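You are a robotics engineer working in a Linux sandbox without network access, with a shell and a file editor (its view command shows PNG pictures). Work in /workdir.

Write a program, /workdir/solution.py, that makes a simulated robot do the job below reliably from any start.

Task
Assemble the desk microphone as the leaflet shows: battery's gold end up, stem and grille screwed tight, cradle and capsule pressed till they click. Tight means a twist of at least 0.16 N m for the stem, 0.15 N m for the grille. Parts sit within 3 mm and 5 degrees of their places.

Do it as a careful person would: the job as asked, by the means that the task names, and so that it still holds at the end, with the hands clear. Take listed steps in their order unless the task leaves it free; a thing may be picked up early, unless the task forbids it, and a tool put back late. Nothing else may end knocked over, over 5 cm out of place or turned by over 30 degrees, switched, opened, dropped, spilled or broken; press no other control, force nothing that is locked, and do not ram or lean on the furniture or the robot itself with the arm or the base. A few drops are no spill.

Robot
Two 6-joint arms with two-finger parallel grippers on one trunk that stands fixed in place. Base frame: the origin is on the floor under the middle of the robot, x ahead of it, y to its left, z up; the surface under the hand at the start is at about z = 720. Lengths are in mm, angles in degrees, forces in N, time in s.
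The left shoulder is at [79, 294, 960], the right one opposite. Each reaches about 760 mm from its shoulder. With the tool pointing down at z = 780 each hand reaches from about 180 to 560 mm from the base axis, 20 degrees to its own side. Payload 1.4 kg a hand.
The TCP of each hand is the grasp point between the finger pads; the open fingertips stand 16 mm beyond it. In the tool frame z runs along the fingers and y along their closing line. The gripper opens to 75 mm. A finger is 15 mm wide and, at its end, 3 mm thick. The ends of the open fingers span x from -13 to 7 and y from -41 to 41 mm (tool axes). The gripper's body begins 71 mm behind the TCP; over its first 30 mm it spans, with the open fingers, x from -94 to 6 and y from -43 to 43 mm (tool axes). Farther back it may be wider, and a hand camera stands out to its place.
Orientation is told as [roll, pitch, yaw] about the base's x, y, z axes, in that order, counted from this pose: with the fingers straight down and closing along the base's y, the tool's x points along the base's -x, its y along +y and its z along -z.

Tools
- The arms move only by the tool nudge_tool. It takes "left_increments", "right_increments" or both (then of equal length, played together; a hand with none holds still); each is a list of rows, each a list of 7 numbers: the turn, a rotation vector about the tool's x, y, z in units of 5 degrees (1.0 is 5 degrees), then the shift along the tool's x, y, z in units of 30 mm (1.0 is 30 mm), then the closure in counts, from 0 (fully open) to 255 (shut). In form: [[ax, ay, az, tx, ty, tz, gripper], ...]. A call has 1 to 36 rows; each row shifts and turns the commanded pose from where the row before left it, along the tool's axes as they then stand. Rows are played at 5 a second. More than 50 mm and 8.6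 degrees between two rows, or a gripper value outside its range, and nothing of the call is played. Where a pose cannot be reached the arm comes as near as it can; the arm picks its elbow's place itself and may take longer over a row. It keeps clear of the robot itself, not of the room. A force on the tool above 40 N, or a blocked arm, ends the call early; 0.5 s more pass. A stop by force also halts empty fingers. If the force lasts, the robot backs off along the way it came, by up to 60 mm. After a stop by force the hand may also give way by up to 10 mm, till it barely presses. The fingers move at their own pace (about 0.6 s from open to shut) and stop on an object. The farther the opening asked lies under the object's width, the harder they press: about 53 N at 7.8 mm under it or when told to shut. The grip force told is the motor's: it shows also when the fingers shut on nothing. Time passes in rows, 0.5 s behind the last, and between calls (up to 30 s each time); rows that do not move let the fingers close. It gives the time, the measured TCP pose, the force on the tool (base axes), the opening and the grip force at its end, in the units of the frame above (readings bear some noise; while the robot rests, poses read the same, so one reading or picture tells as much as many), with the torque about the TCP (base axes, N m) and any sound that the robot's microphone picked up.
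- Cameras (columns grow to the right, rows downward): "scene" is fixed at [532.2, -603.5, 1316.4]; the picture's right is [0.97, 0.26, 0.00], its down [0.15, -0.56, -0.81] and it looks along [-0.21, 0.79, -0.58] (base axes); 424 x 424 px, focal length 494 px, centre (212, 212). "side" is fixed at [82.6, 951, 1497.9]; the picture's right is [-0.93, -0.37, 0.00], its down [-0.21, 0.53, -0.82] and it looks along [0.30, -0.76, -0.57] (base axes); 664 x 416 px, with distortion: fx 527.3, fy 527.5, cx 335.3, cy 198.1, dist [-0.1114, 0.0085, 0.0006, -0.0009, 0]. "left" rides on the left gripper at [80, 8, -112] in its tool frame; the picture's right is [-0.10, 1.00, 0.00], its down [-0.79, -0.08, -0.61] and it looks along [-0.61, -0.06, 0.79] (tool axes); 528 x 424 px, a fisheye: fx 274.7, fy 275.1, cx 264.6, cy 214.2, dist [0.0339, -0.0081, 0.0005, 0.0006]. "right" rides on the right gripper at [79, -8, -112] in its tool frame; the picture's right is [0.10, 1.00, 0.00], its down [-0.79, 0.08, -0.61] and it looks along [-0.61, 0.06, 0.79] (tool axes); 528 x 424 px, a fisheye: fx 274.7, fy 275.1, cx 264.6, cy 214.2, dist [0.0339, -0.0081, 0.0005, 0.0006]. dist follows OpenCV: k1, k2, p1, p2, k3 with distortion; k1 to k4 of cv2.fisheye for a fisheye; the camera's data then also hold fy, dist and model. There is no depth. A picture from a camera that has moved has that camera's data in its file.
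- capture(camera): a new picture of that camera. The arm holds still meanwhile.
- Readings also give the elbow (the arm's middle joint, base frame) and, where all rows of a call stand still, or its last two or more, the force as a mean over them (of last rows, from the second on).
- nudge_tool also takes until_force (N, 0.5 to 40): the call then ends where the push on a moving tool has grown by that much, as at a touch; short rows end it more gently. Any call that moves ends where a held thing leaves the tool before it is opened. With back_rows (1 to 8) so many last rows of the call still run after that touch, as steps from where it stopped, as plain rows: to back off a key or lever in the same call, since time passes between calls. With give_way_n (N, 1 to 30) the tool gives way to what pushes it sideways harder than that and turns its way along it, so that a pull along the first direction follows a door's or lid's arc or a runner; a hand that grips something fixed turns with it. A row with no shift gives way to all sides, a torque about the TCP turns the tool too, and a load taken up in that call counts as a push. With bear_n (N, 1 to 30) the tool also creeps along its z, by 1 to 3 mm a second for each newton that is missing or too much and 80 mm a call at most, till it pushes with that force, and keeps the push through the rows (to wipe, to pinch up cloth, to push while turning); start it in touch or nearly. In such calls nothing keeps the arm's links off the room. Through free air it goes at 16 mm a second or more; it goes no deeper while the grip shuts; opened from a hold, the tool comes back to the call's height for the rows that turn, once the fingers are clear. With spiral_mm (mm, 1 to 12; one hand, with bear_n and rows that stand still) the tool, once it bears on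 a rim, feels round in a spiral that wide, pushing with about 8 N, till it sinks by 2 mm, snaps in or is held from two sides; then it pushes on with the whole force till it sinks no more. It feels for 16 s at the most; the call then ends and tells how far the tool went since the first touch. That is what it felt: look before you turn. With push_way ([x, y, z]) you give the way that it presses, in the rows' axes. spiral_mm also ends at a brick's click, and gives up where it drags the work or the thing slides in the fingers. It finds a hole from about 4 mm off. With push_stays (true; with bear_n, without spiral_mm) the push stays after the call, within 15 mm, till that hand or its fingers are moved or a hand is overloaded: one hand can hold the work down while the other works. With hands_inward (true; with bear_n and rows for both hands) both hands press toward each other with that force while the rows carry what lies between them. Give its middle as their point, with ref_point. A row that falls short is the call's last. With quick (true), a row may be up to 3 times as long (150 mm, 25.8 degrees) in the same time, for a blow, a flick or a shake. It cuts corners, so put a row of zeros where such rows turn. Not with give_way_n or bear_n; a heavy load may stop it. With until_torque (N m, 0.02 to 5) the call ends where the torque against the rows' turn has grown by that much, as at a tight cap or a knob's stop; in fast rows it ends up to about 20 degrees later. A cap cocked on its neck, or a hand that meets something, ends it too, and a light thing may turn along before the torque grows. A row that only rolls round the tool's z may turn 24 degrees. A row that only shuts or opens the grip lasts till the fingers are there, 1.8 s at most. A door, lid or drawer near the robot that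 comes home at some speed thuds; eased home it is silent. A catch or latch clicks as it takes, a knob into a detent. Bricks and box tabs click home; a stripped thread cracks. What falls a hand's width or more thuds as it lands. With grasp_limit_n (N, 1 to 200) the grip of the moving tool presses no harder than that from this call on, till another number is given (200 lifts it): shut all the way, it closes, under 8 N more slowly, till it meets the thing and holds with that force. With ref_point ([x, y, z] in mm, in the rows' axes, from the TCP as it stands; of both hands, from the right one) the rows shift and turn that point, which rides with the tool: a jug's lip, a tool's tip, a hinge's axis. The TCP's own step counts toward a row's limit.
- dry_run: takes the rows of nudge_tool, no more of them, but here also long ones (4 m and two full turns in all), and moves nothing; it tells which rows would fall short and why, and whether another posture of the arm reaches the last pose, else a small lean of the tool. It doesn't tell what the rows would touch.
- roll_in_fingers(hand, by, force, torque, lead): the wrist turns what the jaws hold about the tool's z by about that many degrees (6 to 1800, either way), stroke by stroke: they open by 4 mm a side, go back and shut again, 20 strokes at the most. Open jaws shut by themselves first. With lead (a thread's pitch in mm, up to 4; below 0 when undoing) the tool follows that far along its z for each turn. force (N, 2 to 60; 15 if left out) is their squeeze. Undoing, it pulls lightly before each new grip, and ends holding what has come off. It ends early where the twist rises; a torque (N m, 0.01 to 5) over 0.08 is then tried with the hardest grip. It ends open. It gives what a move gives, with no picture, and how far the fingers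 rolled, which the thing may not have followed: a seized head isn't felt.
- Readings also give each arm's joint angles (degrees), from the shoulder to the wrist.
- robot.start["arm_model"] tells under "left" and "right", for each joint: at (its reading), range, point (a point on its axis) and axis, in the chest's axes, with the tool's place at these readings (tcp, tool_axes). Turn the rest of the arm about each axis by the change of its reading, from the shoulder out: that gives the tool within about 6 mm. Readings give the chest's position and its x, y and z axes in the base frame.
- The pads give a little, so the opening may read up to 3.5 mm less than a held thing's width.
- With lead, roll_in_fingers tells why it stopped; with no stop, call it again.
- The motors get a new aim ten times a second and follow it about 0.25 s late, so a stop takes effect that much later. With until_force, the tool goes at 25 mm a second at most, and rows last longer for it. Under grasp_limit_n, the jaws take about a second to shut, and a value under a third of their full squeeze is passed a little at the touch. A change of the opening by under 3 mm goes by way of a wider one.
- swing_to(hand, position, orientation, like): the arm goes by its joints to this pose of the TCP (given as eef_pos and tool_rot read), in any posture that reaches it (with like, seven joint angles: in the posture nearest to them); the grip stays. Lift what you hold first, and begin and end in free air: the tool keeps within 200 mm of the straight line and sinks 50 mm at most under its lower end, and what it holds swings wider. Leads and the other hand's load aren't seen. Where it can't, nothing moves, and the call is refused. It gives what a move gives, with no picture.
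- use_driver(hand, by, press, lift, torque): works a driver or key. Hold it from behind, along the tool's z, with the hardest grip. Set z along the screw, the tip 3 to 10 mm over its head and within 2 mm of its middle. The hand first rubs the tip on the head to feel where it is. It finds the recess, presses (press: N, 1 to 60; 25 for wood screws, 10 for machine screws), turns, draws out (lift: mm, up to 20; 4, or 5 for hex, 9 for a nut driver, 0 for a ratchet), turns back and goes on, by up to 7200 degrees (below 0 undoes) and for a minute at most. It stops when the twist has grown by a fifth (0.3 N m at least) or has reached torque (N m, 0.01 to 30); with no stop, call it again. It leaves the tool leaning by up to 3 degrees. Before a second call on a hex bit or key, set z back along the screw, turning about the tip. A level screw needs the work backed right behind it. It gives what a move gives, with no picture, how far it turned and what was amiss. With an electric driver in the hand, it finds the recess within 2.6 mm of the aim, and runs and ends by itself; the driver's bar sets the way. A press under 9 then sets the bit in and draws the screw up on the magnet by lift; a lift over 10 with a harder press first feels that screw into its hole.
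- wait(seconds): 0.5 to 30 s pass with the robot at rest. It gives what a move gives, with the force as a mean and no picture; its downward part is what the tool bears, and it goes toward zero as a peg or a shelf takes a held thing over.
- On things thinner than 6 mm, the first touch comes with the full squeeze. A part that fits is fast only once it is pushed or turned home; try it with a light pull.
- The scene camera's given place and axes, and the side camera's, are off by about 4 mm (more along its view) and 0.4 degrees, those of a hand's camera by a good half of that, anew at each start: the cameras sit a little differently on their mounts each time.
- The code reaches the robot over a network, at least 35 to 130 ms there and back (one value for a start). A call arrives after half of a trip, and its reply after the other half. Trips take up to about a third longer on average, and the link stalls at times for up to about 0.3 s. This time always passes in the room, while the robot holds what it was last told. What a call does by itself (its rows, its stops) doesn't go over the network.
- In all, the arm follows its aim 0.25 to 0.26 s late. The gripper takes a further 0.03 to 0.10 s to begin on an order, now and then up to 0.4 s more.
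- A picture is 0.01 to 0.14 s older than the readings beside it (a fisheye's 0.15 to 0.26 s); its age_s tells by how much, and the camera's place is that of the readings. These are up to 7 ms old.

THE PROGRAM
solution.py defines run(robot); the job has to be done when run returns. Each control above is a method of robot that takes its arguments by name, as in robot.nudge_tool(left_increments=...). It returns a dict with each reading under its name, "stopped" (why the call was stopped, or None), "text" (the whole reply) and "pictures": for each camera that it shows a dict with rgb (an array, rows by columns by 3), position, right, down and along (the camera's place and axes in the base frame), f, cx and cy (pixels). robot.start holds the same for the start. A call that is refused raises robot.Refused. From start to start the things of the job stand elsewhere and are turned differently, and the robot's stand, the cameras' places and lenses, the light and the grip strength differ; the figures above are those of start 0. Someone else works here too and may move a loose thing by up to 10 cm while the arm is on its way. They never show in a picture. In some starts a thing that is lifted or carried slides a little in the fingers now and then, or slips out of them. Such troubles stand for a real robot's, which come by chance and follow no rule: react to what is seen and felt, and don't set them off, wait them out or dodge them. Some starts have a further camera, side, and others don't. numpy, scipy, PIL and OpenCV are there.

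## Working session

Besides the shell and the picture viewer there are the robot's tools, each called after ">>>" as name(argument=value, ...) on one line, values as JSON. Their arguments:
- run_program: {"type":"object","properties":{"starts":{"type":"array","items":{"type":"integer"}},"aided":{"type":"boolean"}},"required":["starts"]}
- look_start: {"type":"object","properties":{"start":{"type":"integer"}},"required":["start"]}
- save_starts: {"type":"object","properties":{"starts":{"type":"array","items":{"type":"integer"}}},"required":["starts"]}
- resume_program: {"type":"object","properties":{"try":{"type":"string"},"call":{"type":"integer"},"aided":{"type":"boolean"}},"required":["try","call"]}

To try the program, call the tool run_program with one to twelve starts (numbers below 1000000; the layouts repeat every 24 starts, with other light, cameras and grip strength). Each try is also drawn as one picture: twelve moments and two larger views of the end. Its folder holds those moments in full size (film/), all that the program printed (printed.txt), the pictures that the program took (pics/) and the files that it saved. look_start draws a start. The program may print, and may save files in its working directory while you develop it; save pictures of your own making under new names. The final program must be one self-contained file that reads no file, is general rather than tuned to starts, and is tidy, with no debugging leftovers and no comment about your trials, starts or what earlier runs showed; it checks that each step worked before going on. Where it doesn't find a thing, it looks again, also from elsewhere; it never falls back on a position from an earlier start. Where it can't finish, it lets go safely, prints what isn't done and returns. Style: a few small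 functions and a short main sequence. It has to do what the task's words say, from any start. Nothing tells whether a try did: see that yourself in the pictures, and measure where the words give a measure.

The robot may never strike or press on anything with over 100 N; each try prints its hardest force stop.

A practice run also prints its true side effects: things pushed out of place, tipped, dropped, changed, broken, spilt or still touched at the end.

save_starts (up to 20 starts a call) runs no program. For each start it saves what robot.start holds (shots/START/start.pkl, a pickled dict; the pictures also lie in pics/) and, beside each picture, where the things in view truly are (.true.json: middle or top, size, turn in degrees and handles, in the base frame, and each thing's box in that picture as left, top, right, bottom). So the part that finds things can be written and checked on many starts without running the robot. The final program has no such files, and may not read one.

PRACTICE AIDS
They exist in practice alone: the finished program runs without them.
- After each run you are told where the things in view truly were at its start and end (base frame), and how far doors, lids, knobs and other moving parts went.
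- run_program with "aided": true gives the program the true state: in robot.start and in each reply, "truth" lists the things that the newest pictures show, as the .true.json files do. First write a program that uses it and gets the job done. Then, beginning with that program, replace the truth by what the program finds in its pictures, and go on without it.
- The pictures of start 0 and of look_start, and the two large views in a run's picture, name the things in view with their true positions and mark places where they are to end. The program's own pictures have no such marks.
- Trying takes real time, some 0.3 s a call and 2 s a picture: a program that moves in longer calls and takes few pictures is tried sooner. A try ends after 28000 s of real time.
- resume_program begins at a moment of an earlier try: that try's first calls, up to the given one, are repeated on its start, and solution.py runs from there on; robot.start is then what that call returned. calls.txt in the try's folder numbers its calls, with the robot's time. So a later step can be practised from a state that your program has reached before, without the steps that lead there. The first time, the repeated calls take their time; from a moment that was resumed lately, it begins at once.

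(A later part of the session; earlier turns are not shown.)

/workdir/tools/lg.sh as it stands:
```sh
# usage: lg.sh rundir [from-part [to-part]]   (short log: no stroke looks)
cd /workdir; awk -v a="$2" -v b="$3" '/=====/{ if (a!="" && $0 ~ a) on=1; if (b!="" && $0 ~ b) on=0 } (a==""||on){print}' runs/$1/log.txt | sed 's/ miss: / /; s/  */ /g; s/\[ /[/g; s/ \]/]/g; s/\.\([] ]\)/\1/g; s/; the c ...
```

```bash
cd /workdir && cat src/c_arm.py src/e_find.py src/g_plan.py
```

```text
# ----------------------------------------------------------------------------------- arms

DOWN = spin(Y, 180)                           # the tool pointing down, closing along y
AXES = np.array([Z, Y, Y, Y, X, Z])
LINKS = np.array([(0, 0, 0), (20, 0, 0), (0, 0, 264), (245, 0, 60), (0, 0, -74), (0, 0, 0)], float)
STIFFNESS = np.radians([75, 75, 75, 13, 9, 8]) * 1000  # N mm for each degree that a joint gives way
STRAIGHT = -76.2                              # the elbow's angle with the arm stretched out
FLANGE = frame((-44, 0, -166.3)) @ DOWN
LIMITS = np.array([(-140, 140), (-88, 118), (-88, 85), (-178, -2), (-88, 88), (-118, 118)], float)


def joint_frames(joints):
    """The frames of the six joints and the tool, from the arm's mount."""
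    frames, pose = [], np.eye(4)
    for link, axis, angle in zip(LINKS, AXES, np.moveaxis(joints, -1, 0)):
        pose = pose @ frame(link, np.multiply.outer(angle, axis))
        frames.append(pose)
    return np.stack(frames + [pose @ FLANGE], axis=-3)


def joints_for(tool):
    """Joint angles for tool pose(s) given from the arm's mount; out of reach, the elbow's is -90."""
    wrist = tool @ inv(FLANGE)
    x, y, z = np.moveaxis(wrist[..., :3, 3], -1, 0)
    swivel = np.degrees(np.arctan2(y, x))
    m = spin(Z, -swivel) @ wrist
    pitch = np.arctan2(m[..., 0, 2], m[..., 2, 2])
    out = np.hypot(x, y) - LINKS[1, 0] - LINKS[4, 2] * np.sin(pitch)
    up = z - LINKS[4, 2] * np.cos(pitch)
    upper, fore = norm(LINKS[2:4])
    cosine = (out ** 2 + up ** 2 - upper ** 2 - fore ** 2) / (2 * upper * fore)
    bend = np.arccos(cosine.clip(-1, 1))
    shoulder = np.arctan2(out, up) - np.arctan2(fore * np.sin(bend), upper + fore * np.cos(bend))
    elbow = np.where(cosine < 1, bend - np.arctan2(LINKS[3, 0], LINKS[3, 2]), -np.pi / 2)
    angles = [shoulder, elbow, pitch - shoulder - elbow, np.arcsin(-m[..., 1, 2].clip(-1, 1)),
              np.arctan2(m[..., 1, 0], m[..., 1, 1])]
    return np.stack([swivel, *map(np.degrees, angles)], axis=-1)


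def sags(joints):
    """How far the hand's weight bends each joint and takes up its backlash."""
    frames = joint_frames(joints)
    hand = carry(frames[..., 6, :, :], np.array([(-44.0, 0, -125)]))
    axes = (frames[..., :6, :3, :3] @ AXES[..., None])[..., 0]
    levers = (np.cross(hand - frames[..., :6, :3, 3], -Z) * axes).sum(-1)
    return levers * (0, 1.2, 0.25, 2.5, 0, 0) / 1000 + np.tanh(levers / 15) * (0, 0.12, 0, 0.1, 0.3, 0)


class Kinematics:
    """An arm's estimated errors: its joints' offsets and play, and its mount's shift and turn."""

    OFFSETS, PLAY, SHIFT, TURN = slice(0, 6), slice(6, 12), slice(12, 15), slice(15, 18)
    PLAY_SPREAD = np.array([0.17, 0.09, 0.12, 0.25, 0.3, 0.25])

    def __init__(self, side, estimate, start):
        self.side, self.estimate = side, estimate
        swivel, shoulder = np.array(start["arm_model"][side]["point"][:2]) + start["chest position"]
        self.mount, self.joints = np.array([*swivel[:2], shoulder[2]]), np.zeros(6)
        self.errors = np.r_[np.zeros(12), 0, 0, -2.3, 0, -0.9, 0]
        self.index = estimate.add(self, np.r_[0.3, 0.3, 0.45, 3.3, 1.7, 3.5, self.PLAY_SPREAD, 15, 5, 3, 0.2, 0.35, 0.3])
        self.take(start)
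        rows = (adjoint(inv(self.pose)) @ self.motion())[:3] / 4      # a hanging tool's place reads well
        estimate.covariance -= estimate.gain(rows) @ rows @ estimate.covariance

    def take(self, reading):
        axes = Rotation.from_euler("xyz", reading[f"{self.side}_tool_rot"], degrees=True)
        self.read = frame(reading[f"{self.side}_eef_pos"], axes.as_rotvec(degrees=True)) @ DOWN
        joints = joints_for(frame(-self.mount) @ self.read)
        kept = 1 / (1 + abs(joints - self.joints) / 4)
        self.joints, self.sags = joints, sags(joints + self.errors[self.OFFSETS])
        self.errors[self.PLAY] *= kept
        self.estimate.loosen(self.index[self.PLAY], self.PLAY_SPREAD * np.sqrt(1 - kept ** 2), kept)
        self.nudge(0)

    def doubt(self, times):
        self.estimate.loosen(self.index[self.PLAY], times * self.PLAY_SPREAD, 1)

    def nudge(self, step):
        self.errors += step
        self.base = frame(self.mount + self.errors[self.SHIFT], self.errors[self.TURN])
        self.offsets = self.errors[self.OFFSETS] + self.errors[self.PLAY]
        self.frames = self.base @ joint_frames(self.joints + self.offsets + self.sags)
        self.pose = self.frames[6]

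    def motion(self):
        turns = np.array([adjoint(pose)[:, 3:] @ axis for pose, axis in zip(self.frames, AXES)]).T
        motion = np.zeros((6, len(self.estimate.covariance)))
        motion[:, self.index] = np.hstack([turns, turns, adjoint(self.base)])
        return motion

    def bend(self, point, force):
        """The change of the motors' aim that makes the arm exert just this force at a point."""
        axes = (self.frames[:6, :3, :3] @ AXES[..., None])[..., 0]
        torques = (np.cross(point - self.frames[:6, :3, 3], force) * axes).sum(1)
        return frame(self.mount) @ joint_frames(self.joints + torques / STIFFNESS)[6] @ inv(self.read)

    def solve(self, poses):
        """The true joint angles that put the tool at these poses."""
        return joints_for(inv(self.base) @ poses)

    def joints_read(self, poses):
        joints = self.solve(poses)
        return joints - self.offsets - sags(joints)

    def readings_at(self, poses):
        """What the tool's pose reads at these true poses."""
        return frame(self.mount) @ joint_frames(self.joints_read(poses))[..., 6, :, :]

    def slack(self, poses):
        """How far the joints are from their limits at these poses; a stretched elbow counts as near one."""
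        joints = self.joints_read(poses)
        stretch = np.interp(joints[..., 2], (-90, -66, -48, 85), (-12, 0, 4, 70))
        return np.minimum(np.minimum(joints - LIMITS[:, 0], LIMITS[:, 1] - joints).min(-1), stretch)


def camera_pose(data):
    axes = Rotation.from_matrix(np.array([data["right"], data["down"], data["along"]]).T)
    return frame(data["position"], axes.as_rotvec(degrees=True))


# -------------------------------------------------------------------------------- finding

def patch(materials, points):
    """Points that show one of these materials, with the way that they face."""
    points = np.array(points, float)
    return materials.split(), points, np.broadcast_to(Z, points.shape)


def cap(materials, z, *radii):
    return patch(materials, np.vstack([ring(radius, z, count=12) for radius in radii]))


def wall(materials, radius, *heights):
    points = np.vstack([ring(radius, z, count=8) for z in heights])
    return materials.split(), points, points * (1, 1, 0) / radius


def on_sheet(across, up):
    return [SHEET[0] + a * (SHEET[1] - SHEET[0]) + u * (SHEET[3] - SHEET[0]) for a in across for u in up]


PATCHES = {                                   # the first two serve the coarse search
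    "foot": [patch("dark", np.vstack([oblong(-44, 44, -56, 56, PLATE, 12)[::2], ring(28, PLATE, count=10)])),
             patch("table", [row[:3] for ends in itertools.pairwise(oblong(-62, 62, -74, 74, 9)[[0, 5, 10, 15, 0]])
                             for row in along(*ends, 25)]),
             patch("black", oblong(-3, 3, SOCKET - 1.5, SOCKET + 1.5, PLATE)[::5])],
    "holder": [patch("white", [(x, y, 16.2) for x in (-80, -50, -35, -20, 20, 32) for y in (-12, 12)]),
               patch("table", [(x, y, 8) for x in (-95, -55, -25, 5, 47) for y in (-30, 30)] + [(-98, 0, 8), (50, 0, 8)]),
               patch("dark black", [(0, 0, z) for z in range(25, 170, 20)] + [(-18, 0, 150), (18, 0, 150)])],
    "leaflet": [patch("white steel", on_sheet(np.linspace(0.02, 0.98, 16), [0.02])),
                patch("table", [(x, -68, 0) for x in np.linspace(-200, 200, 16)]),
                patch("white steel", on_sheet([0.02, 0.98], [0.02, 0.05, 0.08, 0.11])),
                patch("table", on_sheet([-0.02, 1.02], [0, 0.02, 0.04, 0.06]))],
    "body": [wall("blue", 20.9, 10, 25, 40), cap("steel", 71, 16), cap("table blue", 71, 26)],
    "cradle": [cap("dark black", 41, 10, 23), cap("table", 27, 38), wall("cord black", 26.7, 20, 33)],
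    "grille": [cap("steel", 47, 7, 16), cap("table mirror", 47, 27), wall("mirror", 22, 12, 30)],
    "sleeve": [cap("orange", 32, 6, 13), wall("orange", 17.4, 8, 20), cap("table orange", 32, 22)],
    "capsule": [cap("dark", 32, 3, 7), wall("gold", 12.9, 8, 20), cap("table gold", 32, 17)],
    "battery": [cap("gold", 48.7, 4.5), wall("green", 6.9, 8, 17, 26), cap("table gold green", 48.7, 11)],
    "stem": [cap("steel", 36, 9.5), cap("table mirror", 36, 17), wall("mirror", 13, 10, 22)],
}
OWN_PATCHES = {name: patches[:1] + patches[2:] if name in ("cradle", "grille", "stem") else patches[:2]
                for name, patches in PATCHES.items()}
OWN_PATCHES["battery"] = [wall("green", 6.9, 5, 15, 25), wall("gold", 6.9, 37, 44)]
OWN_PATCHES["shield"] = [wall("black dark", 3.5, *range(35, 115, 15)), wall("black dark", 5, 8, 18, 26)]
SLIDE = np.array([0.5, 0.1, 0.5, 0.1, 0.6, 0.1])  # how far a thing may slide between the pads unnoticed
NEEDED = {"foot": 1.42, "holder": 1.3, "leaflet": 1.1, "body": 1.2, "cradle": 1.3, "grille": 1.27,
          "sleeve": 1.2, "capsule": 1.25, "battery": 1.1, "stem": 1.23}       # the rating that counts as a find
LEEWAY = np.diag([1.5, 1.5, 2.5, 1, 1, 1.5])  # how far a find by colours may be from the edges' fit


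def likeness(patches, poses, camera, picture, others=()):
    """How well the picture's colours fit the patches at these poses (0 to 1)."""
    views, shares = inv(camera.pose) @ poses, []
    eyes = inv(views)[..., None, :3, 3]
    for materials, points, normals in patches:
        pixels = picture.project(carry(views, points))
        weights = (((eyes - points) * normals).sum(-1) / norm(eyes - points)).clip(0) * picture.shows(pixels)
        if others:
            weights *= ~hidden(carry(poses, points), camera.pose, others)
        fits = np.max([picture.materials[name][picture.index(pixels)] for name in materials], axis=0)
        doubt = 0.05 * len(points)
        shares.append(((weights * fits).sum(-1) + 0.3 * doubt) / (weights.sum(-1) + doubt))
    return np.prod(shares, axis=0) ** (1 / len(shares))


def candidates(body, poses, camera, picture):
    """The few poses near these at which the body's colours fit best."""
    patches = PATCHES[body.name][:4 if body.name == "leaflet" else 2]
    scores = likeness(patches, poses, camera, picture)
    for _ in range(5):
        if not len(scores) or scores.max() < 0.45:
            break
        pose = poses[scores.argmax()]
        scores[(norm(poses[:, :3, 3] - pose[:3, 3]) < 25) & (poses[:, :3, 0] @ pose[:3, 0] > 0.8)] = 0
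        for width in (3, 1.5):
            tries = pose @ frame(*np.split(RANDOM.normal(0, width, (150, 6)) * body.freedom, 2, axis=1))
            pose = tries[likeness(patches, tries, camera, picture).argmax()]
        yield pose


def rating(body, pose, camera, picture, others):
    """How well colours and edges fit the body near a pose (0 to 2), and what share of it is in view."""
    kept, (body.parent, body.local) = (body.parent, body.local), (None, pose)
    sighting = Sighting(body, camera, picture, [body, *others])
    if len(sighting.points) >= 14:
        sighting.search(LEEWAY)
        fit = pose @ frame(*np.split(sighting.step, 2))
        sighting.score += likeness(PATCHES[body.name], fit, camera, picture, others)
    body.parent, body.local = kept
    return sighting.score, sighting.share


def best_fit(body, poses, camera, picture, others):
    """The best rating of the body near any of these poses, and that pose."""
    found = [(rating(body, pose, camera, picture, others)[0], pose) for pose in candidates(body, poses, camera, picture)]
    return max(found, key=lambda pair: pair[0], default=(0, None))


def slid_fit(arm, views, local, widths):
    """The best pose of the held part near one between the pads, and how well it fits (0 to 2 a view)."""
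    body, kept, others = arm.held, arm.held.local, arm.world.in_sight
    for width in widths:
        body.local = local
        sightings = [Sighting(body, *view, others) for view in views]
        sightings = [sighting for sighting in sightings if len(sighting.points) >= 14]
        step, score, _ = best_step(sightings, adjoint(inv(local)) * (width, 0.3, width, 0.3, 1.3 * width, 0.3), True)
        local = local @ frame(*np.split(step, 2))
    body.local, others = kept, [other for other in others if other is not body]
    colours = sum(likeness(OWN_PATCHES[body.name], arm.pose @ local, *view, others) for view in views)
    return score + 0.3 * (len(views) - len(sightings)) + colours, local


def follow_slide(arm, views):
    """Searches for the held part wherever it may have slid, and takes a clearly better fit."""
    body, down = arm.held, -arm.pose[2, :3] * (1, 0, 1)
    present, here = slid_fit(arm, views, body.local, [1.2])
    slides = [frame(depth * down, turn * Y) for depth in (0, 10, 20) for turn in (-15, 0, 15)]
    best, local = max((slid_fit(arm, views, slide @ body.local, (3.5, 1)) for slide in slides), key=lambda fit: fit[0])
    taken = best > present + (0.3 if len(views) == 1 else 0.1)
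    arm.world.log_slide(arm, present, best, local, taken)
    if taken or len(views) > 1:
        body.put(arm.kin, local if taken else here, np.full(6, 0.3))
    body.slacken(SLIDE * (1 + (taken and len(views) == 1)))


def poses_in_view(body, camera, picture, others):
    """Poses all over the table at which the picture might show the body."""
    yaws = {"foot": range(0, 360, 15), "holder": range(-165, 0, 15)}.get(body.name, [0])
    places = table_grid(10 if body.freedom[5] else 5).reshape(-1, 3)
    first = PATCHES[body.name][0]
    places = places[likeness([first], frame(places), camera, picture) > (0.15 if body.freedom[5] else 0.31)]
    middles = places + first[1][:, 2].mean() * Z
    keep = picture.shows(picture.project(carry(inv(camera.pose), middles))) & ~hidden(middles, camera.pose, others)
    for other in others:
        keep &= other.shape.distance(carry(inv(other.pose), places + 15 * Z)) > 4
    return frame(places[keep, None], np.outer(yaws, Z)).reshape(-1, 4, 4)


def table_grid(step):
    return np.moveaxis(np.mgrid[130:790:step, -460:500:step, TABLE_Z:TABLE_Z + 1], 0, -1)[:, :, 0]


# ------------------------------------------------------------------------------- planning

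# A part's width between the pads, the height at which it is held and the squeeze (N); what it goes
# onto; and the heights of its underside as it meets that, as it is let go, and at the end.
Part = namedtuple("Part", "width grip squeeze mate entry rest seat")
PARTS = {
    "stem": Part(26, 21, 45, "foot", 30, 24.4, 18),
    "cradle": Part(53.4, 25, 200, "stem", 66, 54, 54),
    "body": Part(41.8, 42, 200, "cradle", 95, 71, 71),
    "battery": Part(13.8, 44, 45, "body", 135, 114, 105),
    "capsule": Part(25.8, 19, 200, "body", 156, 136, 136),
    "sleeve": Part(34.8, 17, 30, "capsule", 174, 142, 142),
    "grille": Part(44, 28, 45, "body", 174, 136.5, 133),
    "shield": Part(7.6, 150, 200, "foot", 17.5, 4, 4),
}
CLICKS = dict(zip(PARTS, (0, 1, 1, 1, 2, 2, 2, 0)))  # how many catches have clicked with each part on
HOVER, LIFT = 45, 25                          # how far from a grip the open hand waits, and a load
THREAD = 1.2                                  # how far a turn screws a part down
MAKESHIFT = 0.8                               # the cost of a grip that only serves to fetch a part
SPARE = 12                                    # how much wider than a part the fingers open
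PITCHES = (-42, -35, -25, -12, 0, 12, 22, 32, 40, 46, 51, 54, 57, 60)
Grip = namedtuple("Grip", "local width cost")  # the tool's pose in a part's frame
Strokes = namedtuple("Strokes", "merit arm pitch first last")


def grip_at(height, pitch, heading=0, lead=8):
    """A grip on a part's axis, which crosses the fingers so far beyond the TCP."""
    return stance(height * Z, heading, pitch) @ frame(-lead * Z)


def grips_of(name):
    """The ways to hold a part, the best first, and the turns about its axis that make no difference."""
    part, turns = PARTS[name], np.arange(0, 360, 5)
    grips = [Grip(grip_at(part.grip + rise, pitch, 0, lead), part.width, abs(pitch - 5) / 150 + rise / 30 + (lead - 8) / 20)
             for pitch in PITCHES for rise, lead in ((0, 8), (6, 8), (0, 12), (6, 12))[:3 + (pitch > 45)]
             if part.grip + rise <= SHAPES[name].height - 3]
    top = min(SHAPES[name].height - 5, part.grip + 10)
    grips += [Grip(grip_at(top, pitch, 0, 13 + part.width / 12), part.width, MAKESHIFT)
              for pitch in (-40, -20, 0, 20, 40, *range(50, 66, 2))]
    if name == "shield":
        turns = (0, 180)
        grips += [Grip(frame(146 * Z) @ spin(Y, roll) @ grip_at(0, pitch, 90, 4), 60, 0.1 + np.hypot(pitch, roll) / 150)
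                  for pitch in PITCHES for roll in (-30, -15, 0, 15, 30)]
    return sorted(grips, key=lambda grip: grip.cost), spin(Z, turns)


def seat_of(world, name, height):
    """A part's pose at a height over its place, upright on the axis of what it goes onto."""
    foot, mate = world.things["foot"], world.things[PARTS[name].mate]
    if mate is foot:
        return foot.pose @ frame((0, SOCKET if name == "shield" else STUD, height))
    top = (inv(foot.pose) @ mate.pose @ frame(mate.shape.height * Z))[:2, 3]
    return foot.pose @ frame((*top, height))


def ways_out(arm, body, tools, width, beside=None):
    """For each pose of a grip, the room on the open fingers' best straight way out, and that way."""
    back, across = -tools[:, :3, 2], tools[:, :3, 1]
    up = Z - across * across[:, 2:]
    ways = np.array([back, back + up, up])
    ways /= norm(ways)[..., None]
    poses = frame(np.multiply.outer((HOVER / 2, HOVER), ways)) @ tools
    room = arm.room(poses, width + SPARE, [body], beside or (arm.other.rest, 75)).min(0)
    best = (room.clip(None, 0.6) - [[0], [0.01], [0.02]]).argmax(0), np.arange(len(tools))
    return room[best], ways[best]


def best_pose(arm, body, poses, grip, lift):
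    """Which of the body's poses leaves the arm most room to come, grip and lift, and that room."""
    if not len(poses):
        return 0, 0
    tools = poses @ grip.local
    room = arm.room(raised(tools, np.array([[0], [lift]])), grip.width + SPARE, [body], (arm.other.rest, 75)).min(0)
    good = room > max(0, 0.5 * room.max())
    if good.any():
        room[good] = np.minimum(room[good], ways_out(arm, body, tools[good], grip.width)[0])
        room[~good] = room[~good].clip(None, 0)
    merits = room + (0.1 * (np.roll(room, 2) + np.roll(room, -2)) if len(room) > 2 else 0)
    merits = merits * arm.world.whim(len(room)) + 0.0005 * arm.kin.slack(tools).clip(0, 60) - 0.0005 * abs(arm.kin.solve(tools)[:, 5])
    return merits.argmax(), room[merits.argmax()]


def plan_grip(world, body, seat=None, lift=0):
    """The arm and the grip with most room at the body and, if that can be, at its seat too."""
    (grips, turns), best = grips_of(body.name), (0, None, None)
    for grip, arm in itertools.product(grips, world.arms):
        if best[0] < 1 - grip.cost:
            turn, room = best_pose(arm, body, body.pose @ turns, grip, LIFT)
            if room > 0 and seat is not None and grip.cost < MAKESHIFT:
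                room = min(room, max(best_pose(arm, body, seat @ turns, grip, lift)[1], 0.1))
            merit = np.interp(room, (0, 0.6, 1), (0, 0.9, 1)) * (1 - grip.cost) * world.whim()
            if merit > best[0]:
                best = merit, arm, grip._replace(local=turns[turn] @ grip.local)
    return best


def plan_strokes(body, arms, height, longest, beside=None):
    """The arm, and its pitch and headings, for the best strokes round the body."""
    options, headings, width = [Strokes(0, None, 0, 0, 0)], np.arange(200, -201, -5), PARTS[body.name].width
    for arm, pitch in itertools.product(arms, (0, 10, 20, 30, 40, 50)):
        tools = frame(body.pose[:3, 3]) @ grip_at(height, pitch, headings)
        room = arm.room(tools, width + SPARE, [body], beside or (arm.other.rest, 75))
        room[arm.kin.slack(tools) < 5] = 0
        firsts = np.flatnonzero(room > 0.15)
        for first, entry in zip(firsts, ways_out(arm, body, tools[firsts], width, beside)[0]):
            least = np.minimum.accumulate(room[first:first + longest // 5 + 1]).clip(None, entry)
            merits = (least.clip(0, 0.6) + least / 50) * np.sqrt(np.arange(len(least))) * (least > 0.15) * (1 - pitch / 80)
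            options.append(Strokes(merits.max() * arm.world.whim(), arm, pitch, headings[first], headings[first + merits.argmax()]))
    return max(options, key=lambda strokes: strokes.merit)


def plan_steadying(world, body, grille):
    """An arm and a low grip on the body that leave the other arm room for strokes round the grille."""
    best, axis = (0, None, None, None), frame(body.pose[:3, 3])
    for arm, heading in itertools.product(world.arms, range(-100, 101, 10)):
        grip = Grip(grip_at(33, 72, heading, 11), PARTS["body"].width, 0)
        room = best_pose(arm, body, axis[None], grip, 0)[1]
        if room > 0.1:
            strokes = plan_strokes(grille, [arm.other], 33, 45, (axis @ grip.local, grip.width))
            if min(room, 0.6) * strokes.merit > best[0]:
                best = min(room, 0.6) * strokes.merit, arm, grip._replace(local=inv(body.pose) @ axis @ grip.local), strokes
    return best
```

```bash
cd /workdir && cat src/f_world.py; cat tools/dev_solution.py; cat tools/build.sh; cat tools/dv.py
```

```text
# ---------------------------------------------------------------------------------- world

CELL = 8
CELLS = table_grid(CELL)


class World:
    """All that is known: the arms, the things, and where the table is bare."""

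    def __init__(self, robot):
        self.robot, self.estimate = robot, Filter()
        self.clicks = self.failures = self.lenience = 0
        self.things = {name: Body(name, SHAPES[name], self.estimate) for name in (*PATCHES, "shield")}
        self.things["next leaflet"] = Body("leaflet", SHAPES["leaflet"], self.estimate)
        self.arms = [Arm(side, self) for side in ("left", "right")]
        self.bare, self.from_clutter = np.zeros(CELLS.shape[:2]), np.full(CELLS.shape[:2], 100.0)
        self.take(robot.start)

    @property
    def known(self):
        return [body for body in self.things.values() if body.known]

    @property
    def in_sight(self):
        return self.arms[0].hand + self.arms[1].hand + self.known

    def whim(self, count=None):
        """Random factors on the merits of plans, so that a plan that has failed isn't made again."""
        return RANDOM.uniform(1 - 0.12 * min(self.failures, 4), 1, count)

    def listen(self, reply):
        """Counts the catches that have clicked in and not come out again."""
        sounds = " ".join(line for line in reply["text"].splitlines() if line.startswith("heard"))
        self.clicks = max(self.clicks + ("snap" in sounds) - ("pop" in sounds), 0)
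        return reply

    def take(self, reply):
        self.listen(reply)
        for arm in self.arms:
            arm.take(reply)

    def clearance(self, points, ignored=()):
        """The points' distance from the table, the robot's platform and the things."""
        gaps = np.minimum(points[..., 2] - TABLE_Z, PLATFORM.distance(points) - 10)
        for body in self.known:
            if body not in ignored:
                gaps = np.minimum(gaps, body.shape.distance(carry(inv(body.pose), points)))
        return gaps

    def capture(self, arm):
        """A picture from the arm's camera, once the arm has come to rest."""
        self.take(self.robot.wait(seconds=0.5 if arm.kin.joints[2] > STRAIGHT + 45 else 2))
        return self.listen(self.robot.capture(camera=arm.side))["pictures"][arm.side]

    def look(self, *arms, data=None):
        """Corrects the estimate by a picture from each of these arms; paper is too soft for that.
        Returns the first picture and the sightings in it."""
        views, held = [(arm.camera, Picture(data or self.capture(arm))) for arm in arms], arms[0].held
        rigid = [body for body in self.known if body.name != "leaflet" and body is not held]
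        for body in self.known:
            body.seen = False
        sightings = [absorb(self.estimate, *view, arm.hand[:2] + rigid, self.in_sight) for arm, view in zip(arms, views)]
        if held:
            near = [body for body in rigid if norm((body.pose - held.pose)[:2, 3]) < 120]
            trusted = views[:1 + any(body in near and sighting.seen for body, sighting in sightings[-1].items())]
            follow_slide(arms[0], trusted)
            for view, found in zip(trusted, sightings):
                found.update(absorb(self.estimate, *view, [held], self.in_sight))
        self.log_views(views, sightings)
        return views[0][1], sightings[0]

    def survey(self, arm, data=None):
        """Looks, and searches the picture for all that is unknown or not where it was."""
        picture, sightings = self.look(arm, data=data)
        seen = [body.seen > 0 for body in sightings if body.root.parent is None]
        if len(seen) > 2 and np.mean(seen) < 0.35:
            arm.kin.doubt(6)
            picture, sightings = self.look(arm)
        holder, shield = self.things["holder"], self.things["shield"]
        for key, body in self.things.items():
            if body.name == "leaflet":
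                self.search_leaflet(body, -550 * (key != "leaflet"), arm, picture)
            elif body.parent is None and body.name in PATCHES and (body is not holder or shield.parent in (None, holder)):
                self.search(body, arm, picture)
        if holder.known and (not shield.known or shield.parent is holder and shield in sightings and not shield.seen):
            shield.put(holder, frame(4 * Z), (0.5, 0.5, 0.3, 4, 4, 3))
            absorb(self.estimate, arm.camera, picture, [shield], self.in_sight)
        self.map_table(arm, picture)

    def search(self, body, arm, picture):
        others = arm.hand + arm.other.hand + [other for other in self.known if other.root is not body]
        riders = [other for other in self.known if other.parent and other.root.name == body.name == "foot"]
        view, needed = (arm.camera, picture, others + riders), NEEDED[body.name]
        present, share = rating(body, body.pose, *view) if body.known else (0, 1)
        if present > needed - 0.15:
            return
        best, pose = best_fit(body, poses_in_view(body, arm.camera, picture, others), *view)
        self.log(body, present, best, pose, share)
        if best > needed + (0.1 * (share < 0.5) if body.known else -self.lenience):
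            body.put(None, pose, body.freedom * (50, 50, 0, 0, 0, 20))
            absorb(self.estimate, arm.camera, picture, [body], [body, *others, *riders], LEEWAY)
        elif share > 0.7 and present < needed - 0.45:
            body.known = body.seen > 0.5

    def search_leaflet(self, body, aside, arm, picture):
        """The leaflets stand side by side behind the holder."""
        holder = self.things["holder"]
        if holder.known:
            view = arm.camera, picture, arm.hand + [other for other in self.known if other is not body]
            places = np.mgrid[aside:aside + 260:10, 110:210:6, -12:13:3].reshape(3, -1).T
            best, pose = best_fit(body, holder.pose @ frame(places * (1, 1, 0), places * Z), *view)
            present = rating(body, body.pose, *view)[0] if body.known else 0
            self.log(body, present, best, pose, 1)
            if best > max(NEEDED["leaflet"], present + 0.1, min(body.rated, 1.45)):
                body.put(holder, inv(holder.pose) @ pose, np.zeros(6))
                body.rated = best

    def log(self, *a):
        pass

    log_slide = log_views = log

    def map_table(self, arm, picture):
        """Notes where the picture shows bare table (up to 1) and where something else (down to -1)."""
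        points = carry(inv(arm.camera.pose), CELLS)
        pixels = picture.project(points)
        seen = picture.shows(pixels) & (norm(points) < 1.6 * (arm.camera.pose[2, 3] - TABLE_Z))
        seen[seen] = ~hidden(CELLS[seen], arm.camera.pose, arm.hand + self.known)
        green = np.maximum(picture.materials["table"], picture.materials["mirror"])[picture.index(pixels)] > 0.15
        self.bare[seen] = (self.bare + np.where(green, 1, -0.6))[seen].clip(-1, 1)
        self.bare[self.clearance(CELLS + 25 * Z) < 14] = 0
        self.from_clutter = CELL * distance_transform_edt(cv2.blur(self.bare, (2, 2)) > -0.5)

    def clutter_gaps(self, points):
        """The points' distance from what lies on the table unknown, taken as 30 mm high."""
        cells = np.rint((points - CELLS[0, 0])[..., :2] / CELL).clip(0, np.array(self.bare.shape) - 1).astype(int)
        return np.hypot(self.from_clutter[cells[..., 0], cells[..., 1]], (points[..., 2] - TABLE_Z - 30).clip(0))

    def bare_spots(self, count):
        """Some roomy places on the table, where both arms reach well."""
        free = CELL * distance_transform_edt(self.bare > 0)
        free = np.minimum(free, self.clearance(CELLS + 70 * Z))
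        merits = (free.clip(0, 70) - 0.1 * norm(CELLS - (400, 0, TABLE_Z)) + RANDOM.uniform(0, 10, free.shape))[free > 35]
        return CELLS[free > 35][np.argsort(-merits)[:count * 5:5]]

    def outlook(self, point):
        """An arm and a pose from which its camera has a good view of a place on the table."""
        options = []
        for arm in self.arms:
            turns, pitches = np.mgrid[-60:61:15, -10:51:10].reshape(2, -1)
            radial = np.degrees(np.arctan2(*(point - arm.kin.mount)[1::-1]))
            poses = stance(point, radial / 2 + turns, pitches) @ frame(np.outer(-215 - abs(pitches), Z))
            room = arm.room(poses, arm.width, beside=(arm.other.rest, 75)).clip(0, 0.6)
            merits = room - abs(pitches - 15) / 150 - abs(turns) / 300 + RANDOM.uniform(0, 0.2, len(room))
            options += [(merit, arm, pose) for merit, pose in zip(merits[room > 0.3], poses[room > 0.3])]
        return max(options, key=lambda option: option[0], default=(0, None, None))[1:]

    def side_view(self, arm, point, lowest):
        """A pose from which the other arm sees this one's load and a point under it, across this
        one's line of sight and out of its way down; else its pose of rest."""
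        headings, pitches, distances = np.mgrid[-150:151:15, 0:51:10, 110:271:40].reshape(3, -1)
        poses = stance(point, headings, pitches) @ frame(30 * X - np.outer(distances, Z))
        room = np.minimum(*(arm.other.room(poses, 75, beside=(pose, arm.width + 12)) for pose in (arm.pose, lowest)))
        eyes = (poses @ arm.other.camera.local)[:, :3, 3]
        others = arm.hand + [body for body in self.known if body.shape.distance(carry(inv(body.pose), point[None])) > 0]
        others.remove(arm.held)
        targets = np.vstack([middle + ring(10, 0, count=4) for middle in (point, arm.held.pose[:3, 3])])
        shown = np.mean([~hidden(eyes, frame(target), others) for target in targets], axis=0)
        sight, sights = arm.camera.pose[:3, 3] - point, eyes - point
        across = norm(np.cross(sights, sight)) / norm(sight) / norm(sights)
        fit = (room > 0.5) & (sights[:, 2] > 0.42 * norm(sights))
        merits = fit * room.clip(0, 0.8) * shown ** 2 * across / norm(sights) * self.whim(len(room))
        return poses[merits.argmax()] if merits.max() > 0 else arm.other.rest
import sys; sys.path.insert(0,'/workdir/tools')
import dv
def run(robot): dv.whole(robot)
cd /workdir; cat src/[a-z]_*.py > tools/mic.py
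# dev wrapper: logging and saved states round mic.run
from h import *
import traceback
VERB=int(os.environ.get('VERB',1))
def tr(w,n):
    t=w.robot.truth.get(NAMES[n])
    return None if t is None else np.array([*t['centre'][:2],t['foot_top_z'][0]-720,t['yaw'],t['tilt']])
def wrap(obj,name,before=None,after=None):
    f=getattr(obj,name)
    def g(*a,**k):
        if before: before(*a,**k)
        r=f(*a,**k)
        if after: after(r,*a,**k)
        return r
    setattr(obj,name,g)
N=[0]
def P(w,*a): print('%3d'%w.robot.n,*a,flush=True)
def hd(p):
    return 'p%.0f h%.0f'%(np.degrees(np.arcsin(-p[2,0])),np.degrees(np.arctan2(-p[0,1],p[1,1])))
def rel(w,n):
    "true and estimated offset of a part from its axis on the foot, in base axes"
    f,t=tr(w,'foot'),tr(w,n)
    if f is None or t is None: return ''
    F=frame([f[0],f[1],720],[0,0,f[3]]);b=w.things[n];y=SOCKET if n=='shield' else STUD
    c=w.robot.truth[NAMES[n]]['centre']
    e=b.pose@frame([0,0,b.shape.height/2]);E=(e-w.things['foot'].pose@frame([0,y,0]))[:3,3]
    return 'true %s z%.0f tilt%.0f yaw%.0f | est %s z%.1f tilt%.0f'%(np.array(c[:2])-(F@frame([0,y,0]))[:2,3],t[2],t[4],t[3],E[:2],height_of(b),np.degrees(np.arccos(min(1,b.pose[2,2]))))
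CUR=['stem'];PRE=[0,''];SL=['']
V=[None];CAP=[]
def looked(r,w,arm,*more,data=None):
    pic,S=r;N[0]+=1;show(pic,S).save('o%03d.jpg'%N[0],quality=88)
    n=CUR[0];b=w.things[n];s=S.get(b);side=''
    if more:
        S2=V[0][1][1];show(V[0][0][1][1],S2).save('o%03ds.jpg'%N[0],quality=88);s2=S2.get(b)
        side=' side %s%s'%('%.2f/%.2f%s'%(s2.score,s2.quality,'' if s2.seen else '!') if s2 else '-',''.join(' no-'+k.name[:4] for k,g in S2.items() if not g.seen and k.root.name=='foot' and k is not b))
    t=tr(w,n);near=b.known and t is not None and norm((b.pose-w.things['foot'].pose)[:2,3])<60
    P(w,' look%d %s'%(N[0],arm.side[0])+PRE[1]+(SL[0] if arm.held else '')+side,'%s %.2f/%.2f%s'%(n[:4],s.score,s.quality,'' if s.seen else '!') if s else '-','miss:'+','.join(k.name[:4] for k,g in S.items() if not g.seen and k is not b),
      rel(w,n) if near else 'true %s est %s'%(t,b.pose[:3,3]-[0,0,720]) if b.known else '')
    K.append((N[0],arm.side,arm.kin.read,arm.pose,arm.camera.pose,arm.camera.local,arm.held and arm.held.name,w.robot.last.get('t'),{k:(b.pose,true_pose(w.robot.truth,k)) for k,b in w.things.items() if b.known and b.seen and b.parent is None and NAMES[k] in w.robot.truth}))
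    pickle.dump((K,[a.kin.mount for a in w.arms]),open('K.pkl','wb'))
    # things that moved by themselves
    for k,b in w.things.items():
        t=tr(w,k)
        if t is not None and k!='holder':
            if k in OLD and b.root.parent is None and b.root is not w.things['foot'] or k=='foot' and k in OLD:
                if norm((t-OLD[k])[:2])>4 or abs(t[4]-OLD[k][4])>8: P(w,'MOVED',k,OLD[k],t)
            OLD[k]=t
K=[];OLD={}
def save(w,tag):
    r=w.robot;w.robot=None
    pickle.dump((w,r.n,r.truth,N[0]),open('state_%s.pkl'%tag,'wb'));w.robot=r
def install():
    wrap(World,'look',after=looked)
    def cap0(w,a): PRE[0]=a.kin.read
    def cap1(r,w,a): m=inv(PRE[0])@a.kin.read;PRE[1]=' settle %.1f/%.1f'%(norm(m[:3,3]),norm(turn_of(m))) if norm(m[:3,3])>.4 else ''
    def cap2(r,w,a):
        cap1(r,w,a);second=CAP and CAP[0]==N[0];CAP[:]=[N[0]]
        snap('L%03d%s.pkl'%(N[0]+1,'s'*bool(second)),(w,a.side,r,w.robot.truth))
    World.log_views=lambda w,v,s:V.__setitem__(0,(v,s))
    wrap(World,'side_view',after=lambda r,w,a,p,l:P(w,'view',hd(r),'d%.0f'%norm((r@a.other.camera.local)[:3,3]-p),'REST'*(r is a.other.rest)))
    wrap(World,'capture',cap0,cap2)
    def log_slide(w,arm,present,best,local,taken):
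        m=inv(arm.held.local);d=local@m;SL[0]=' slide %.2f/%.2f %s%s'%(present,best,np.r_[d[[0,2],3],turn_of(d)[1]].round(),' TAKEN'*bool(taken))
    World.log_slide=log_slide
    def log(w,body,present,best,pose,share):
        if body.name!='leaflet' and (body.known and share>.7 or best>NEEDED[body.name]) and (w.robot.n or body.known): P(w,'  search',body.name,'known' if body.known else '','present %.2f share %.2f best %.2f'%(present,share,best),pose[:2,3] if pose is not None else '',tr(w,body.name))
    World.log=log
    def fit0(w,b): CUR[0]=b.name;save(w,b.name);P(w,'=====',b.name,'t=%.0f'%w.robot.last.get('t',0),'foot',tr(w,'foot'))
    wrap(mic,'fit',before=fit0)
    wrap(mic,'plan_grip',after=lambda r,w,b,*a:P(w,'plan %.2f'%r[0],r[1] and r[1].side,r[1] and hd(b.pose@r[2].local)+' z%.0f w%.0f'%(r[2].local[2,3],r[2].width)))
    wrap(mic,'reach',after=lambda r,a,b,g,*k:P(a.world,'reached',a.side[0],hd(a.pose),(inv(b.pose@g.local)@a.pose)[:3,3],turn_of(inv(b.pose@g.local)@a.pose),'push %.1f'%a.force[2]))
    def tk(r,a,b): P(a.world,'held w%.1f'%a.width)
    wrap(mic,'take_hold',after=tk)
    def scr(w,b,s,h,angle,beside=None): save(w,'screw_%s%d'%(b.name,beside is not None));P(w,'screw',s.arm and s.arm.side,'p%d %d..%d angle %.0f'%(s.pitch,s.first,s.last,angle))
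    wrap(mic,'screw',before=scr)
    wrap(mic,'stroke',after=lambda r,a,b,s,h,slow,press:P(a.world,' stroke',slow*'slow','%.0f'%r[0],r[1]*'STOP',LAST[0],'foot',tr(a.world,'foot'),'body %s'%tr(a.world,'body')[3:] if b.name=='grille' else ''))
    def played(r,a,*steps,**k):
        l=a.world.robot.last
        if 'until_torque' in k: LAST[0]='T%s F%s'%(np.array(l[a.side+'_torque'])*100,np.array(l[a.side+'_force']))
        if LOW[0]: LOW.append('%.1f/%.0f'%(height_of(a.held) if a.held else a.pose[2,3]-720,a.force[2]))
    wrap(Arm,'play',after=played)
    def cr1(r,a,goal,way,pace=12,push=6,near=.8,done=None):
        m=a.tip(goal)-a.tip(a.pose)
        if pace==4: P(a.world,'press',hd(a.pose),*LOW[1:],'off',m[:2],'lag',a.tip(a.aim)-a.tip(a.kin.read))
        elif m@way>near or near<1 and norm(m)>2.5: P(a.world,'creep short',m,'q',a.kin.joints,*LOW[1:],'F',a.force)
        LOW[:]=[0]
    def cr0(*a,**k): LOW[:]=[1]
    wrap(Arm,'creep',cr0,cr1)
LAST=[''];LOW=[0]
def final(w):
    w.robot.capture(camera='scene')
    for n in PARTS: print('END',n,rel(w,n))
    g,b,s,f=[tr(w,n) for n in('grille','body','stem','foot')]
    if all(x is not None for x in(g,b,s,f)): print('END grille-body %.0f stem-foot %.0f'%((g[3]-b[3])%360,(s[3]-f[3])%360))
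def logged(f):
    def g(*a,**k):
        out=sys.stdout;sys.stdout=open('log.txt','w',buffering=1)
        try: f(*a,**k)
        except Exception: traceback.print_exc(file=sys.stdout)
        sys.stdout=out
    return g
@logged
def whole(robot):
    install();W=[];wrap(World,'__init__',after=lambda r,w,rb:W.append(w));t0=time.time()
    mic.run(Rec(robot))
    if W[0].robot.truth: final(W[0])
    print('calls',W[0].robot.n,'looks',N[0],'real %.0f cpu %.0f'%(time.time()-t0,time.process_time()))
def restore(robot,run,tag):
    import glob
    install();w,n,truth,N[0]=pickle.load(open(glob.glob('/workdir/runs/%s/state_%s.pkl'%(run,tag))[0],'rb'))
    w.robot=Rec(robot);w.robot.n=n;w.robot.truth=truth
    for b in w.things.values(): b.shape=SHAPES[b.name]
    w.failures=w.lenience=0
    for a in w.arms: a.sag=getattr(a,'sag',np.eye(4))
    return w
@logged
def go_on(robot,run,tag,upto=None):
    w=restore(robot,run,tag);names=list(PARTS);first=tag.replace('screw_','').rstrip('01')
    try:
        for n in names[names.index(first):names.index(upto)+1 if upto else None]: mic.fit(w,w.things[n])
    except Trouble as e: print('Stopped',e)
    clear_hands(w);final(w)
```

```bash
cd /workdir && ls runs | tail -12; cat solution.py; cat runs/054*/printed.txt | cut -c1-1500 | head -60; W=200 sh tools/lg.sh runs/053_start62 140 230
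```

```text
051_start79
051_start80
051_start85
052_start62
052_start78
053_start62
053_start65
053_start66
053_start78
053_start80
053_start85
054_start62
def run(robot):
    print(robot.start['text'][:900])
    print(robot.wait(seconds=0.5)['text'][:500])
t: 290.5
left_eef_pos: [250.2, 3.3, 767.7]
left_tool_rot: [-3.6, 1.6, 46.8]
left_force: [-0.2, 6.1, 19.2]
left_torque: [0.21, 0.16, 0.18]
left_width: 24.8
left_grip_force: 49.7
left_joint angles: [49.7, 30.4, 0.0, 119.4, 26.6, 88.8, 96.5]
left_elbow: [159.1, 183.0, 1188.1]
right_eef_pos: [231.2, -414.4, 986.1]
right_tool_rot: [-1.6, -3.8, -1.5]
right_force: [-0.1, -0.9, -0.1]
right_torque: [0.0, -0.05, -0.01]
right_width: 38.7
right_grip_force: 0.1
right_joint angles: [-28.4, -9.9, 0.0, 111.7, 74.1, 89.7, -26.9]
right_elbow: [38.0, -288.0, 1219.9]
left joints allow a turn about the tool's z of: [0.0, -20.0]
chest position: [-0.1, -0.1, 960.1]
chest axes: [[1.0, 0.0, 0.0002], [0.0, 1.0, -0.0001], [-0.0002, 0.0001, 1.0]]
t: 291.5
left_eef_pos: [250.2, 3.3, 767.7]
left_tool_rot: [-3.6, 1.6, 46.7]
left_force: [-1.4, 6.3, 19.0]
left_mean force: [-0.75, 5.94, 19.14]
left_torque: [0.19, 0.16, 0.21]
left_width: 24.8
left_grip_force: 49.6
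left_joint angles: [49.7, 30.4, 0.0, 119.3, 26.6, 88.8, 96.4]
left_elbow: [159.1, 183.0, 1188.1]
right_eef_pos: [231.2, -414.4, 986.1]
right_tool_rot: [-1.6, -3.8, -1.5]
right_force: [-0.2, 0.8, 1.1]
right_mean force: [-0.22, -0.3, 0.05]
right_torque: [0.02, -0.02, 0.04]
right_width: awk: fatal: cannot open file `runs/runs/053_start62/log.txt' for reading: No such file or directory
```

```bash
cd /workdir && W=200 sh tools/lg.sh 053_start62 140 230; sed -n 168,182p runs/053_start62/calls.txt | cut -c1-400; ls runs/053_start62 | head -30
```

```text
168 276.1 s nudge_tool
169 277.0 s nudge_tool
170 278.0 s nudge_tool
171 279.1 s wait
172 279.1 s capture
173 280.3 s nudge_tool
174 281.9 s nudge_tool
175 290.5 s nudge_tool
176 292.4 s nudge_tool
177 293.4 s nudge_tool
178 295.6 s nudge_tool
179 296.8 s nudge_tool
180 296.9 s dry_run
181 304.7 s nudge_tool
182 306.0 s nudge_tool
K.pkl
L003s.pkl
L004.pkl
L005.pkl
L006.pkl
L007.pkl
L008.pkl
L009.pkl
L009s.pkl
L010.pkl
L010s.pkl
L011.pkl
L011s.pkl
L012.pkl
L012s.pkl
L013.pkl
L014.pkl
L015.pkl
L016.pkl
L017.pkl
L018.pkl
L019.pkl
L020.pkl
L021.pkl
L022.pkl
L023.pkl
L024.pkl
L025.pkl
L026.pkl
L027.pkl
```

```bash
cd /workdir && cat tools/lg.sh; grep -n -E "stroke|screw|stem:|=====" runs/053_start62/log.txt | cut -c1-200 | head -40; grep -h -E "stroke" runs/053_start6[56]/log.txt runs/053_start7*/log.txt runs/053_start8*/log.txt | grep -v body | grep -E "STOP|slow" | cut -c1-200
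```

```text
# usage: lg.sh rundir [from-part [to-part]]   (short log: no stroke looks)
cd /workdir; awk -v a="$2" -v b="$3" '/=====/{ if (a!="" && $0 ~ a) on=1; if (b!="" && $0 ~ b) on=0 } (a==""||on){print}' runs/$1/log.txt | sed 's/ miss: / /; s/  */ /g; s/\[ /[/g; s/ \]/]/g; s/\.\([] ]\)/\1/g; s/; the commanded pose is now the measured one//' | cut -c1-${W:-190}
3:  0 ===== stem t=0 foot [264.  19.   0.  93.   0.]
22: 77 screw left p0 55..-105 angle 2600
26: 99  stroke  159  T[15. -1.  5.] F[ 1.  -3.6  5.6] foot [264.  19.   0.  93.   0.] 
28:107  stroke  160  T[31. 12.  9.] F[ 0.  -2.7  8.4] foot [264.  19.   0.  93.   0.] 
30:115  stroke  159  T[20.  4.  8.] F[ 1.2 -2.5  4.9] foot [264.  19.   0.  93.   0.] 
32:123  stroke  159  T[23.  8.  6.] F[ 1.5 -4.2  4.8] foot [264.  19.   0.  93.   0.] 
34:131  stroke  160  T[ 8. 13.  6.] F[-0.4 -2.1  6.2] foot [264.  19.   0.  93.   0.] 
36:139  stroke  160  T[13. 10.  8.] F[ 1.  -3.9  5.2] foot [264.  19.   0.  93.   0.] 
38:147  stroke  159  T[19.  2. 10.] F[-0.8 -3.9  4.2] foot [264.  19.   0.  93.   0.] 
40:155  stroke  160  T[ 8. -1. 10.] F[-1.2 -2.5  5.3] foot [264.  19.   0.  93.   0.] 
42:163  stroke  158  T[ 6.  1. 31.] F[-0.8 -1.6  5.8] foot [264.  19.   0.  93.   0.] 
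45:170  stroke  6 STOP T[  2.  -2. -14.] F[ 2.6 -1.   0.1] foot [264.  19.   0.  93.   0.] 
48:stem: the left arm is kept from going there
49:178 screw left p0 -60..-105 angle 2600
55:196  stroke  8 STOP T[ 2. 13. -9.] F[0.  1.8 1.7] foot [264.  19.   0.  94.   0.] 
58:203  stroke slow 10 STOP T[3. 3. 1.] F[-0.2  0.8  0.8] foot [263.  19.   0.  94.   0.] 
61:209 ===== cradle t=0 foot [263.  19.   0.  94.   0.]
77:269 ===== body t=0 foot [263.  19.   0.  94.   0.]
92:335 ===== battery t=0 foot [263.  19.   0.  94.   0.]
107:399 ===== capsule t=0 foot [263.  19.   0.  94.   0.]
123:464 ===== sleeve t=0 foot [263.  19.   0.  94.   0.]
143:536 ===== grille t=0 foot [263.  19.   0.  94.   0.]
158:606 screw left p0 50..-120 angle 1563
162:629  stroke  169  T[21. 11.  9.] F[ 1.5 -5.4  6.2] foot [263.  19.   0.  94.   0.] body [174.   0.]
164:637  stroke  169  T[23.  9.  8.] F[-0.8  0.9  6.5] foot [263.  19.   0.  94.   0.] body [171.   0.]
166:645  stroke  169  T[18. 24.  9.] F[ 2.3 -5.4  7.7] foot [263.  19.   0.  94.   0.] body [168.   0.]
168:653  stroke  169  T[27. 10.  8.] F[ 1.3 -5.1  7.4] foot [263.  19.   0.  94.   0.] body [166.   0.]
170:661  stroke  169  T[10. 19.  7.] F[ 0.1 -3.7  6.9] foot [263.  19.   0.  94.   0.] body [162.   0.]
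172:669  stroke  169  T[14. 11.  8.] F[-0.8  0.2  4.6] foot [263.  19.   0.  94.   0.] body [160.   0.]
174:677  stroke  169  T[16.  7. 16.] F[-1.2 -1.   7.2] foot [263.  19.   0.  94.   0.] body [56.  0.]
176:685  stroke  169  T[ 9. 12. 12.] F[ 0.5 -1.2  5.6] foot [263.  19.   0.  94.   0.] body [-111.    0.]
178:693  stroke  169  T[15.  5. 13.] F[-0.8 -1.9  6.3] foot [263.  19.   0.  94.   0.] body [80.  0.]
180:701  stroke  169  T[14.  3. 14.] F[-3.7  1.4  5.8] foot [263.  19.   0.  94.   0.] body [-86.   0.]
187:727 screw left p40 -70..-110 angle 600
192:747  stroke slow 18 STOP T[25.  9. -4.] F[ 4.9 -3.   1.5] foot [264.  19.   0.  94.   0.] body [-87.   2.]
196:763 ===== shield t=1141 foot [264.  19.   0.  94.   0.]
299  stroke  15 STOP T[  7.  15. -14.] F[ 4.2 -1.4  1. ] foot [558.  75.   0.  10.   0.] 
306  stroke slow 12 STOP T[16. -7.  0.] F[-2.6  1.   0.2] foot [559.  75.   0.   9.   0.] 
203  stroke  2 STOP T[  0. -10. -21.] F[ 1.7  1.  -0.2] foot [409. -39.   0. -91.   0.] 
210  stroke slow 1 STOP T[ 1. -1.  5.] F[-0.4  0.5  0.2] foot [409. -39.   0. -91.   0.] 
189  stroke  72 STOP T[ 8.  2. -6.] F[-0.2 -0.9  0.3] foot [505.  58.   0.  91.   0.] 
196  stroke slow 6 STOP T[13.  3.  3.] F[-0.3 -0.3 -1.5] foot [505.  58.   0.  91.   0.] 
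213  stroke  60 STOP T[-14.   1. -17.] F[-0.3  0.6  0.2] foot [494.  84.   0. -45.   0.] 
220  stroke slow 9 STOP T[-2. -9.  3.] F[0.  0.3 0.8] foot [494.  84.   0. -45.   0.] 
163  stroke  73 STOP T[ 1.  3. -8.] F[ 0.1  1.  -0.1] foot [ 379. -112.    0.  101.    0.] 
170  stroke slow 21 STOP T[ 5. -3.  5.] F[1.9 1.5 1.2] foot [ 379. -112.    0.  101.    0.] 
```

```bash
cd /workdir && cat > solution.py <<'E'
def run(robot):
    print(robot.start['text'][850:])
    print(robot.start['stopped'])
E
```

```text
(no output)
```

>>> resume_program(try="053_start62", call=175, aided=true)

```text
start 62: the program ran to its end; ended at 290 s after 0 calls; force stops 0; side effects: mic stem is still touched; picture: runs/055_start62/film.png
truly, at the start (base frame, mm): cast foot middle [264.0, 19.0, 735.0], turned 93.0 degrees; microphone body middle [218.0, -212.0, 755.0], turned 150.0 degrees; battery middle [332.0, -161.0, 745.0], turned -168.0 degrees; foam sleeve middle [413.0, -223.0, 736.0], turned -168.0 degrees; pop shield middle [350.0, 141.0, 812.0], turned -90.0 degrees; stem middle [205.0, -101.0, 744.0], turned -130.0 degrees; shock cradle middle [275.0, 234.0, 740.0], turned 69.0 degrees; capsule middle [268.0, 113.0, 736.0], turned -67.0 degrees; grille middle [400.0, 87.0, 743.0], turned 19.0 degrees; leaflet middle [519.0, 10.0, 867.0], turned -90.0 degrees; link plug middle [360.0, 315.0, 740.0], turned -90.0 degrees; camera bracket middle [250.0, 377.0, 725.0], turned -94.0 degrees; lock pin middle [364.0, 380.0, 727.0], turned -90.0 degrees; lock pin middle [364.0, 435.0, 727.0], turned -90.0 degrees; thumb nut middle [211.0, 510.0, 733.0], turned -90.0 degrees
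truly, at the end (base frame, mm): cast foot middle [264.0, 19.0, 735.0], turned 93.0 degrees; microphone body middle [218.0, -212.0, 755.0], turned 150.0 degrees; battery middle [332.0, -161.0, 745.0], turned -168.0 degrees; foam sleeve middle [413.0, -223.0, 736.0], turned -168.0 degrees; pop shield middle [350.0, 141.0, 812.0], turned -90.0 degrees; stem middle [253.0, 19.0, 762.0], turned -173.0 degrees; shock cradle middle [275.0, 234.0, 740.0], turned 69.0 degrees; capsule middle [268.0, 113.0, 736.0], turned -67.0 degrees; grille middle [400.0, 87.0, 743.0], turned 19.0 degrees; leaflet middle [519.0, 10.0, 867.0], turned -90.0 degrees; link plug middle [360.0, 315.0, 740.0], turned -90.0 degrees; camera bracket middle [250.0, 377.0, 725.0], turned -94.0 degrees; lock pin middle [364.0, 380.0, 727.0], turned -90.0 degrees; lock pin middle [364.0, 435.0, 727.0], turned -90.0 degrees

None
```

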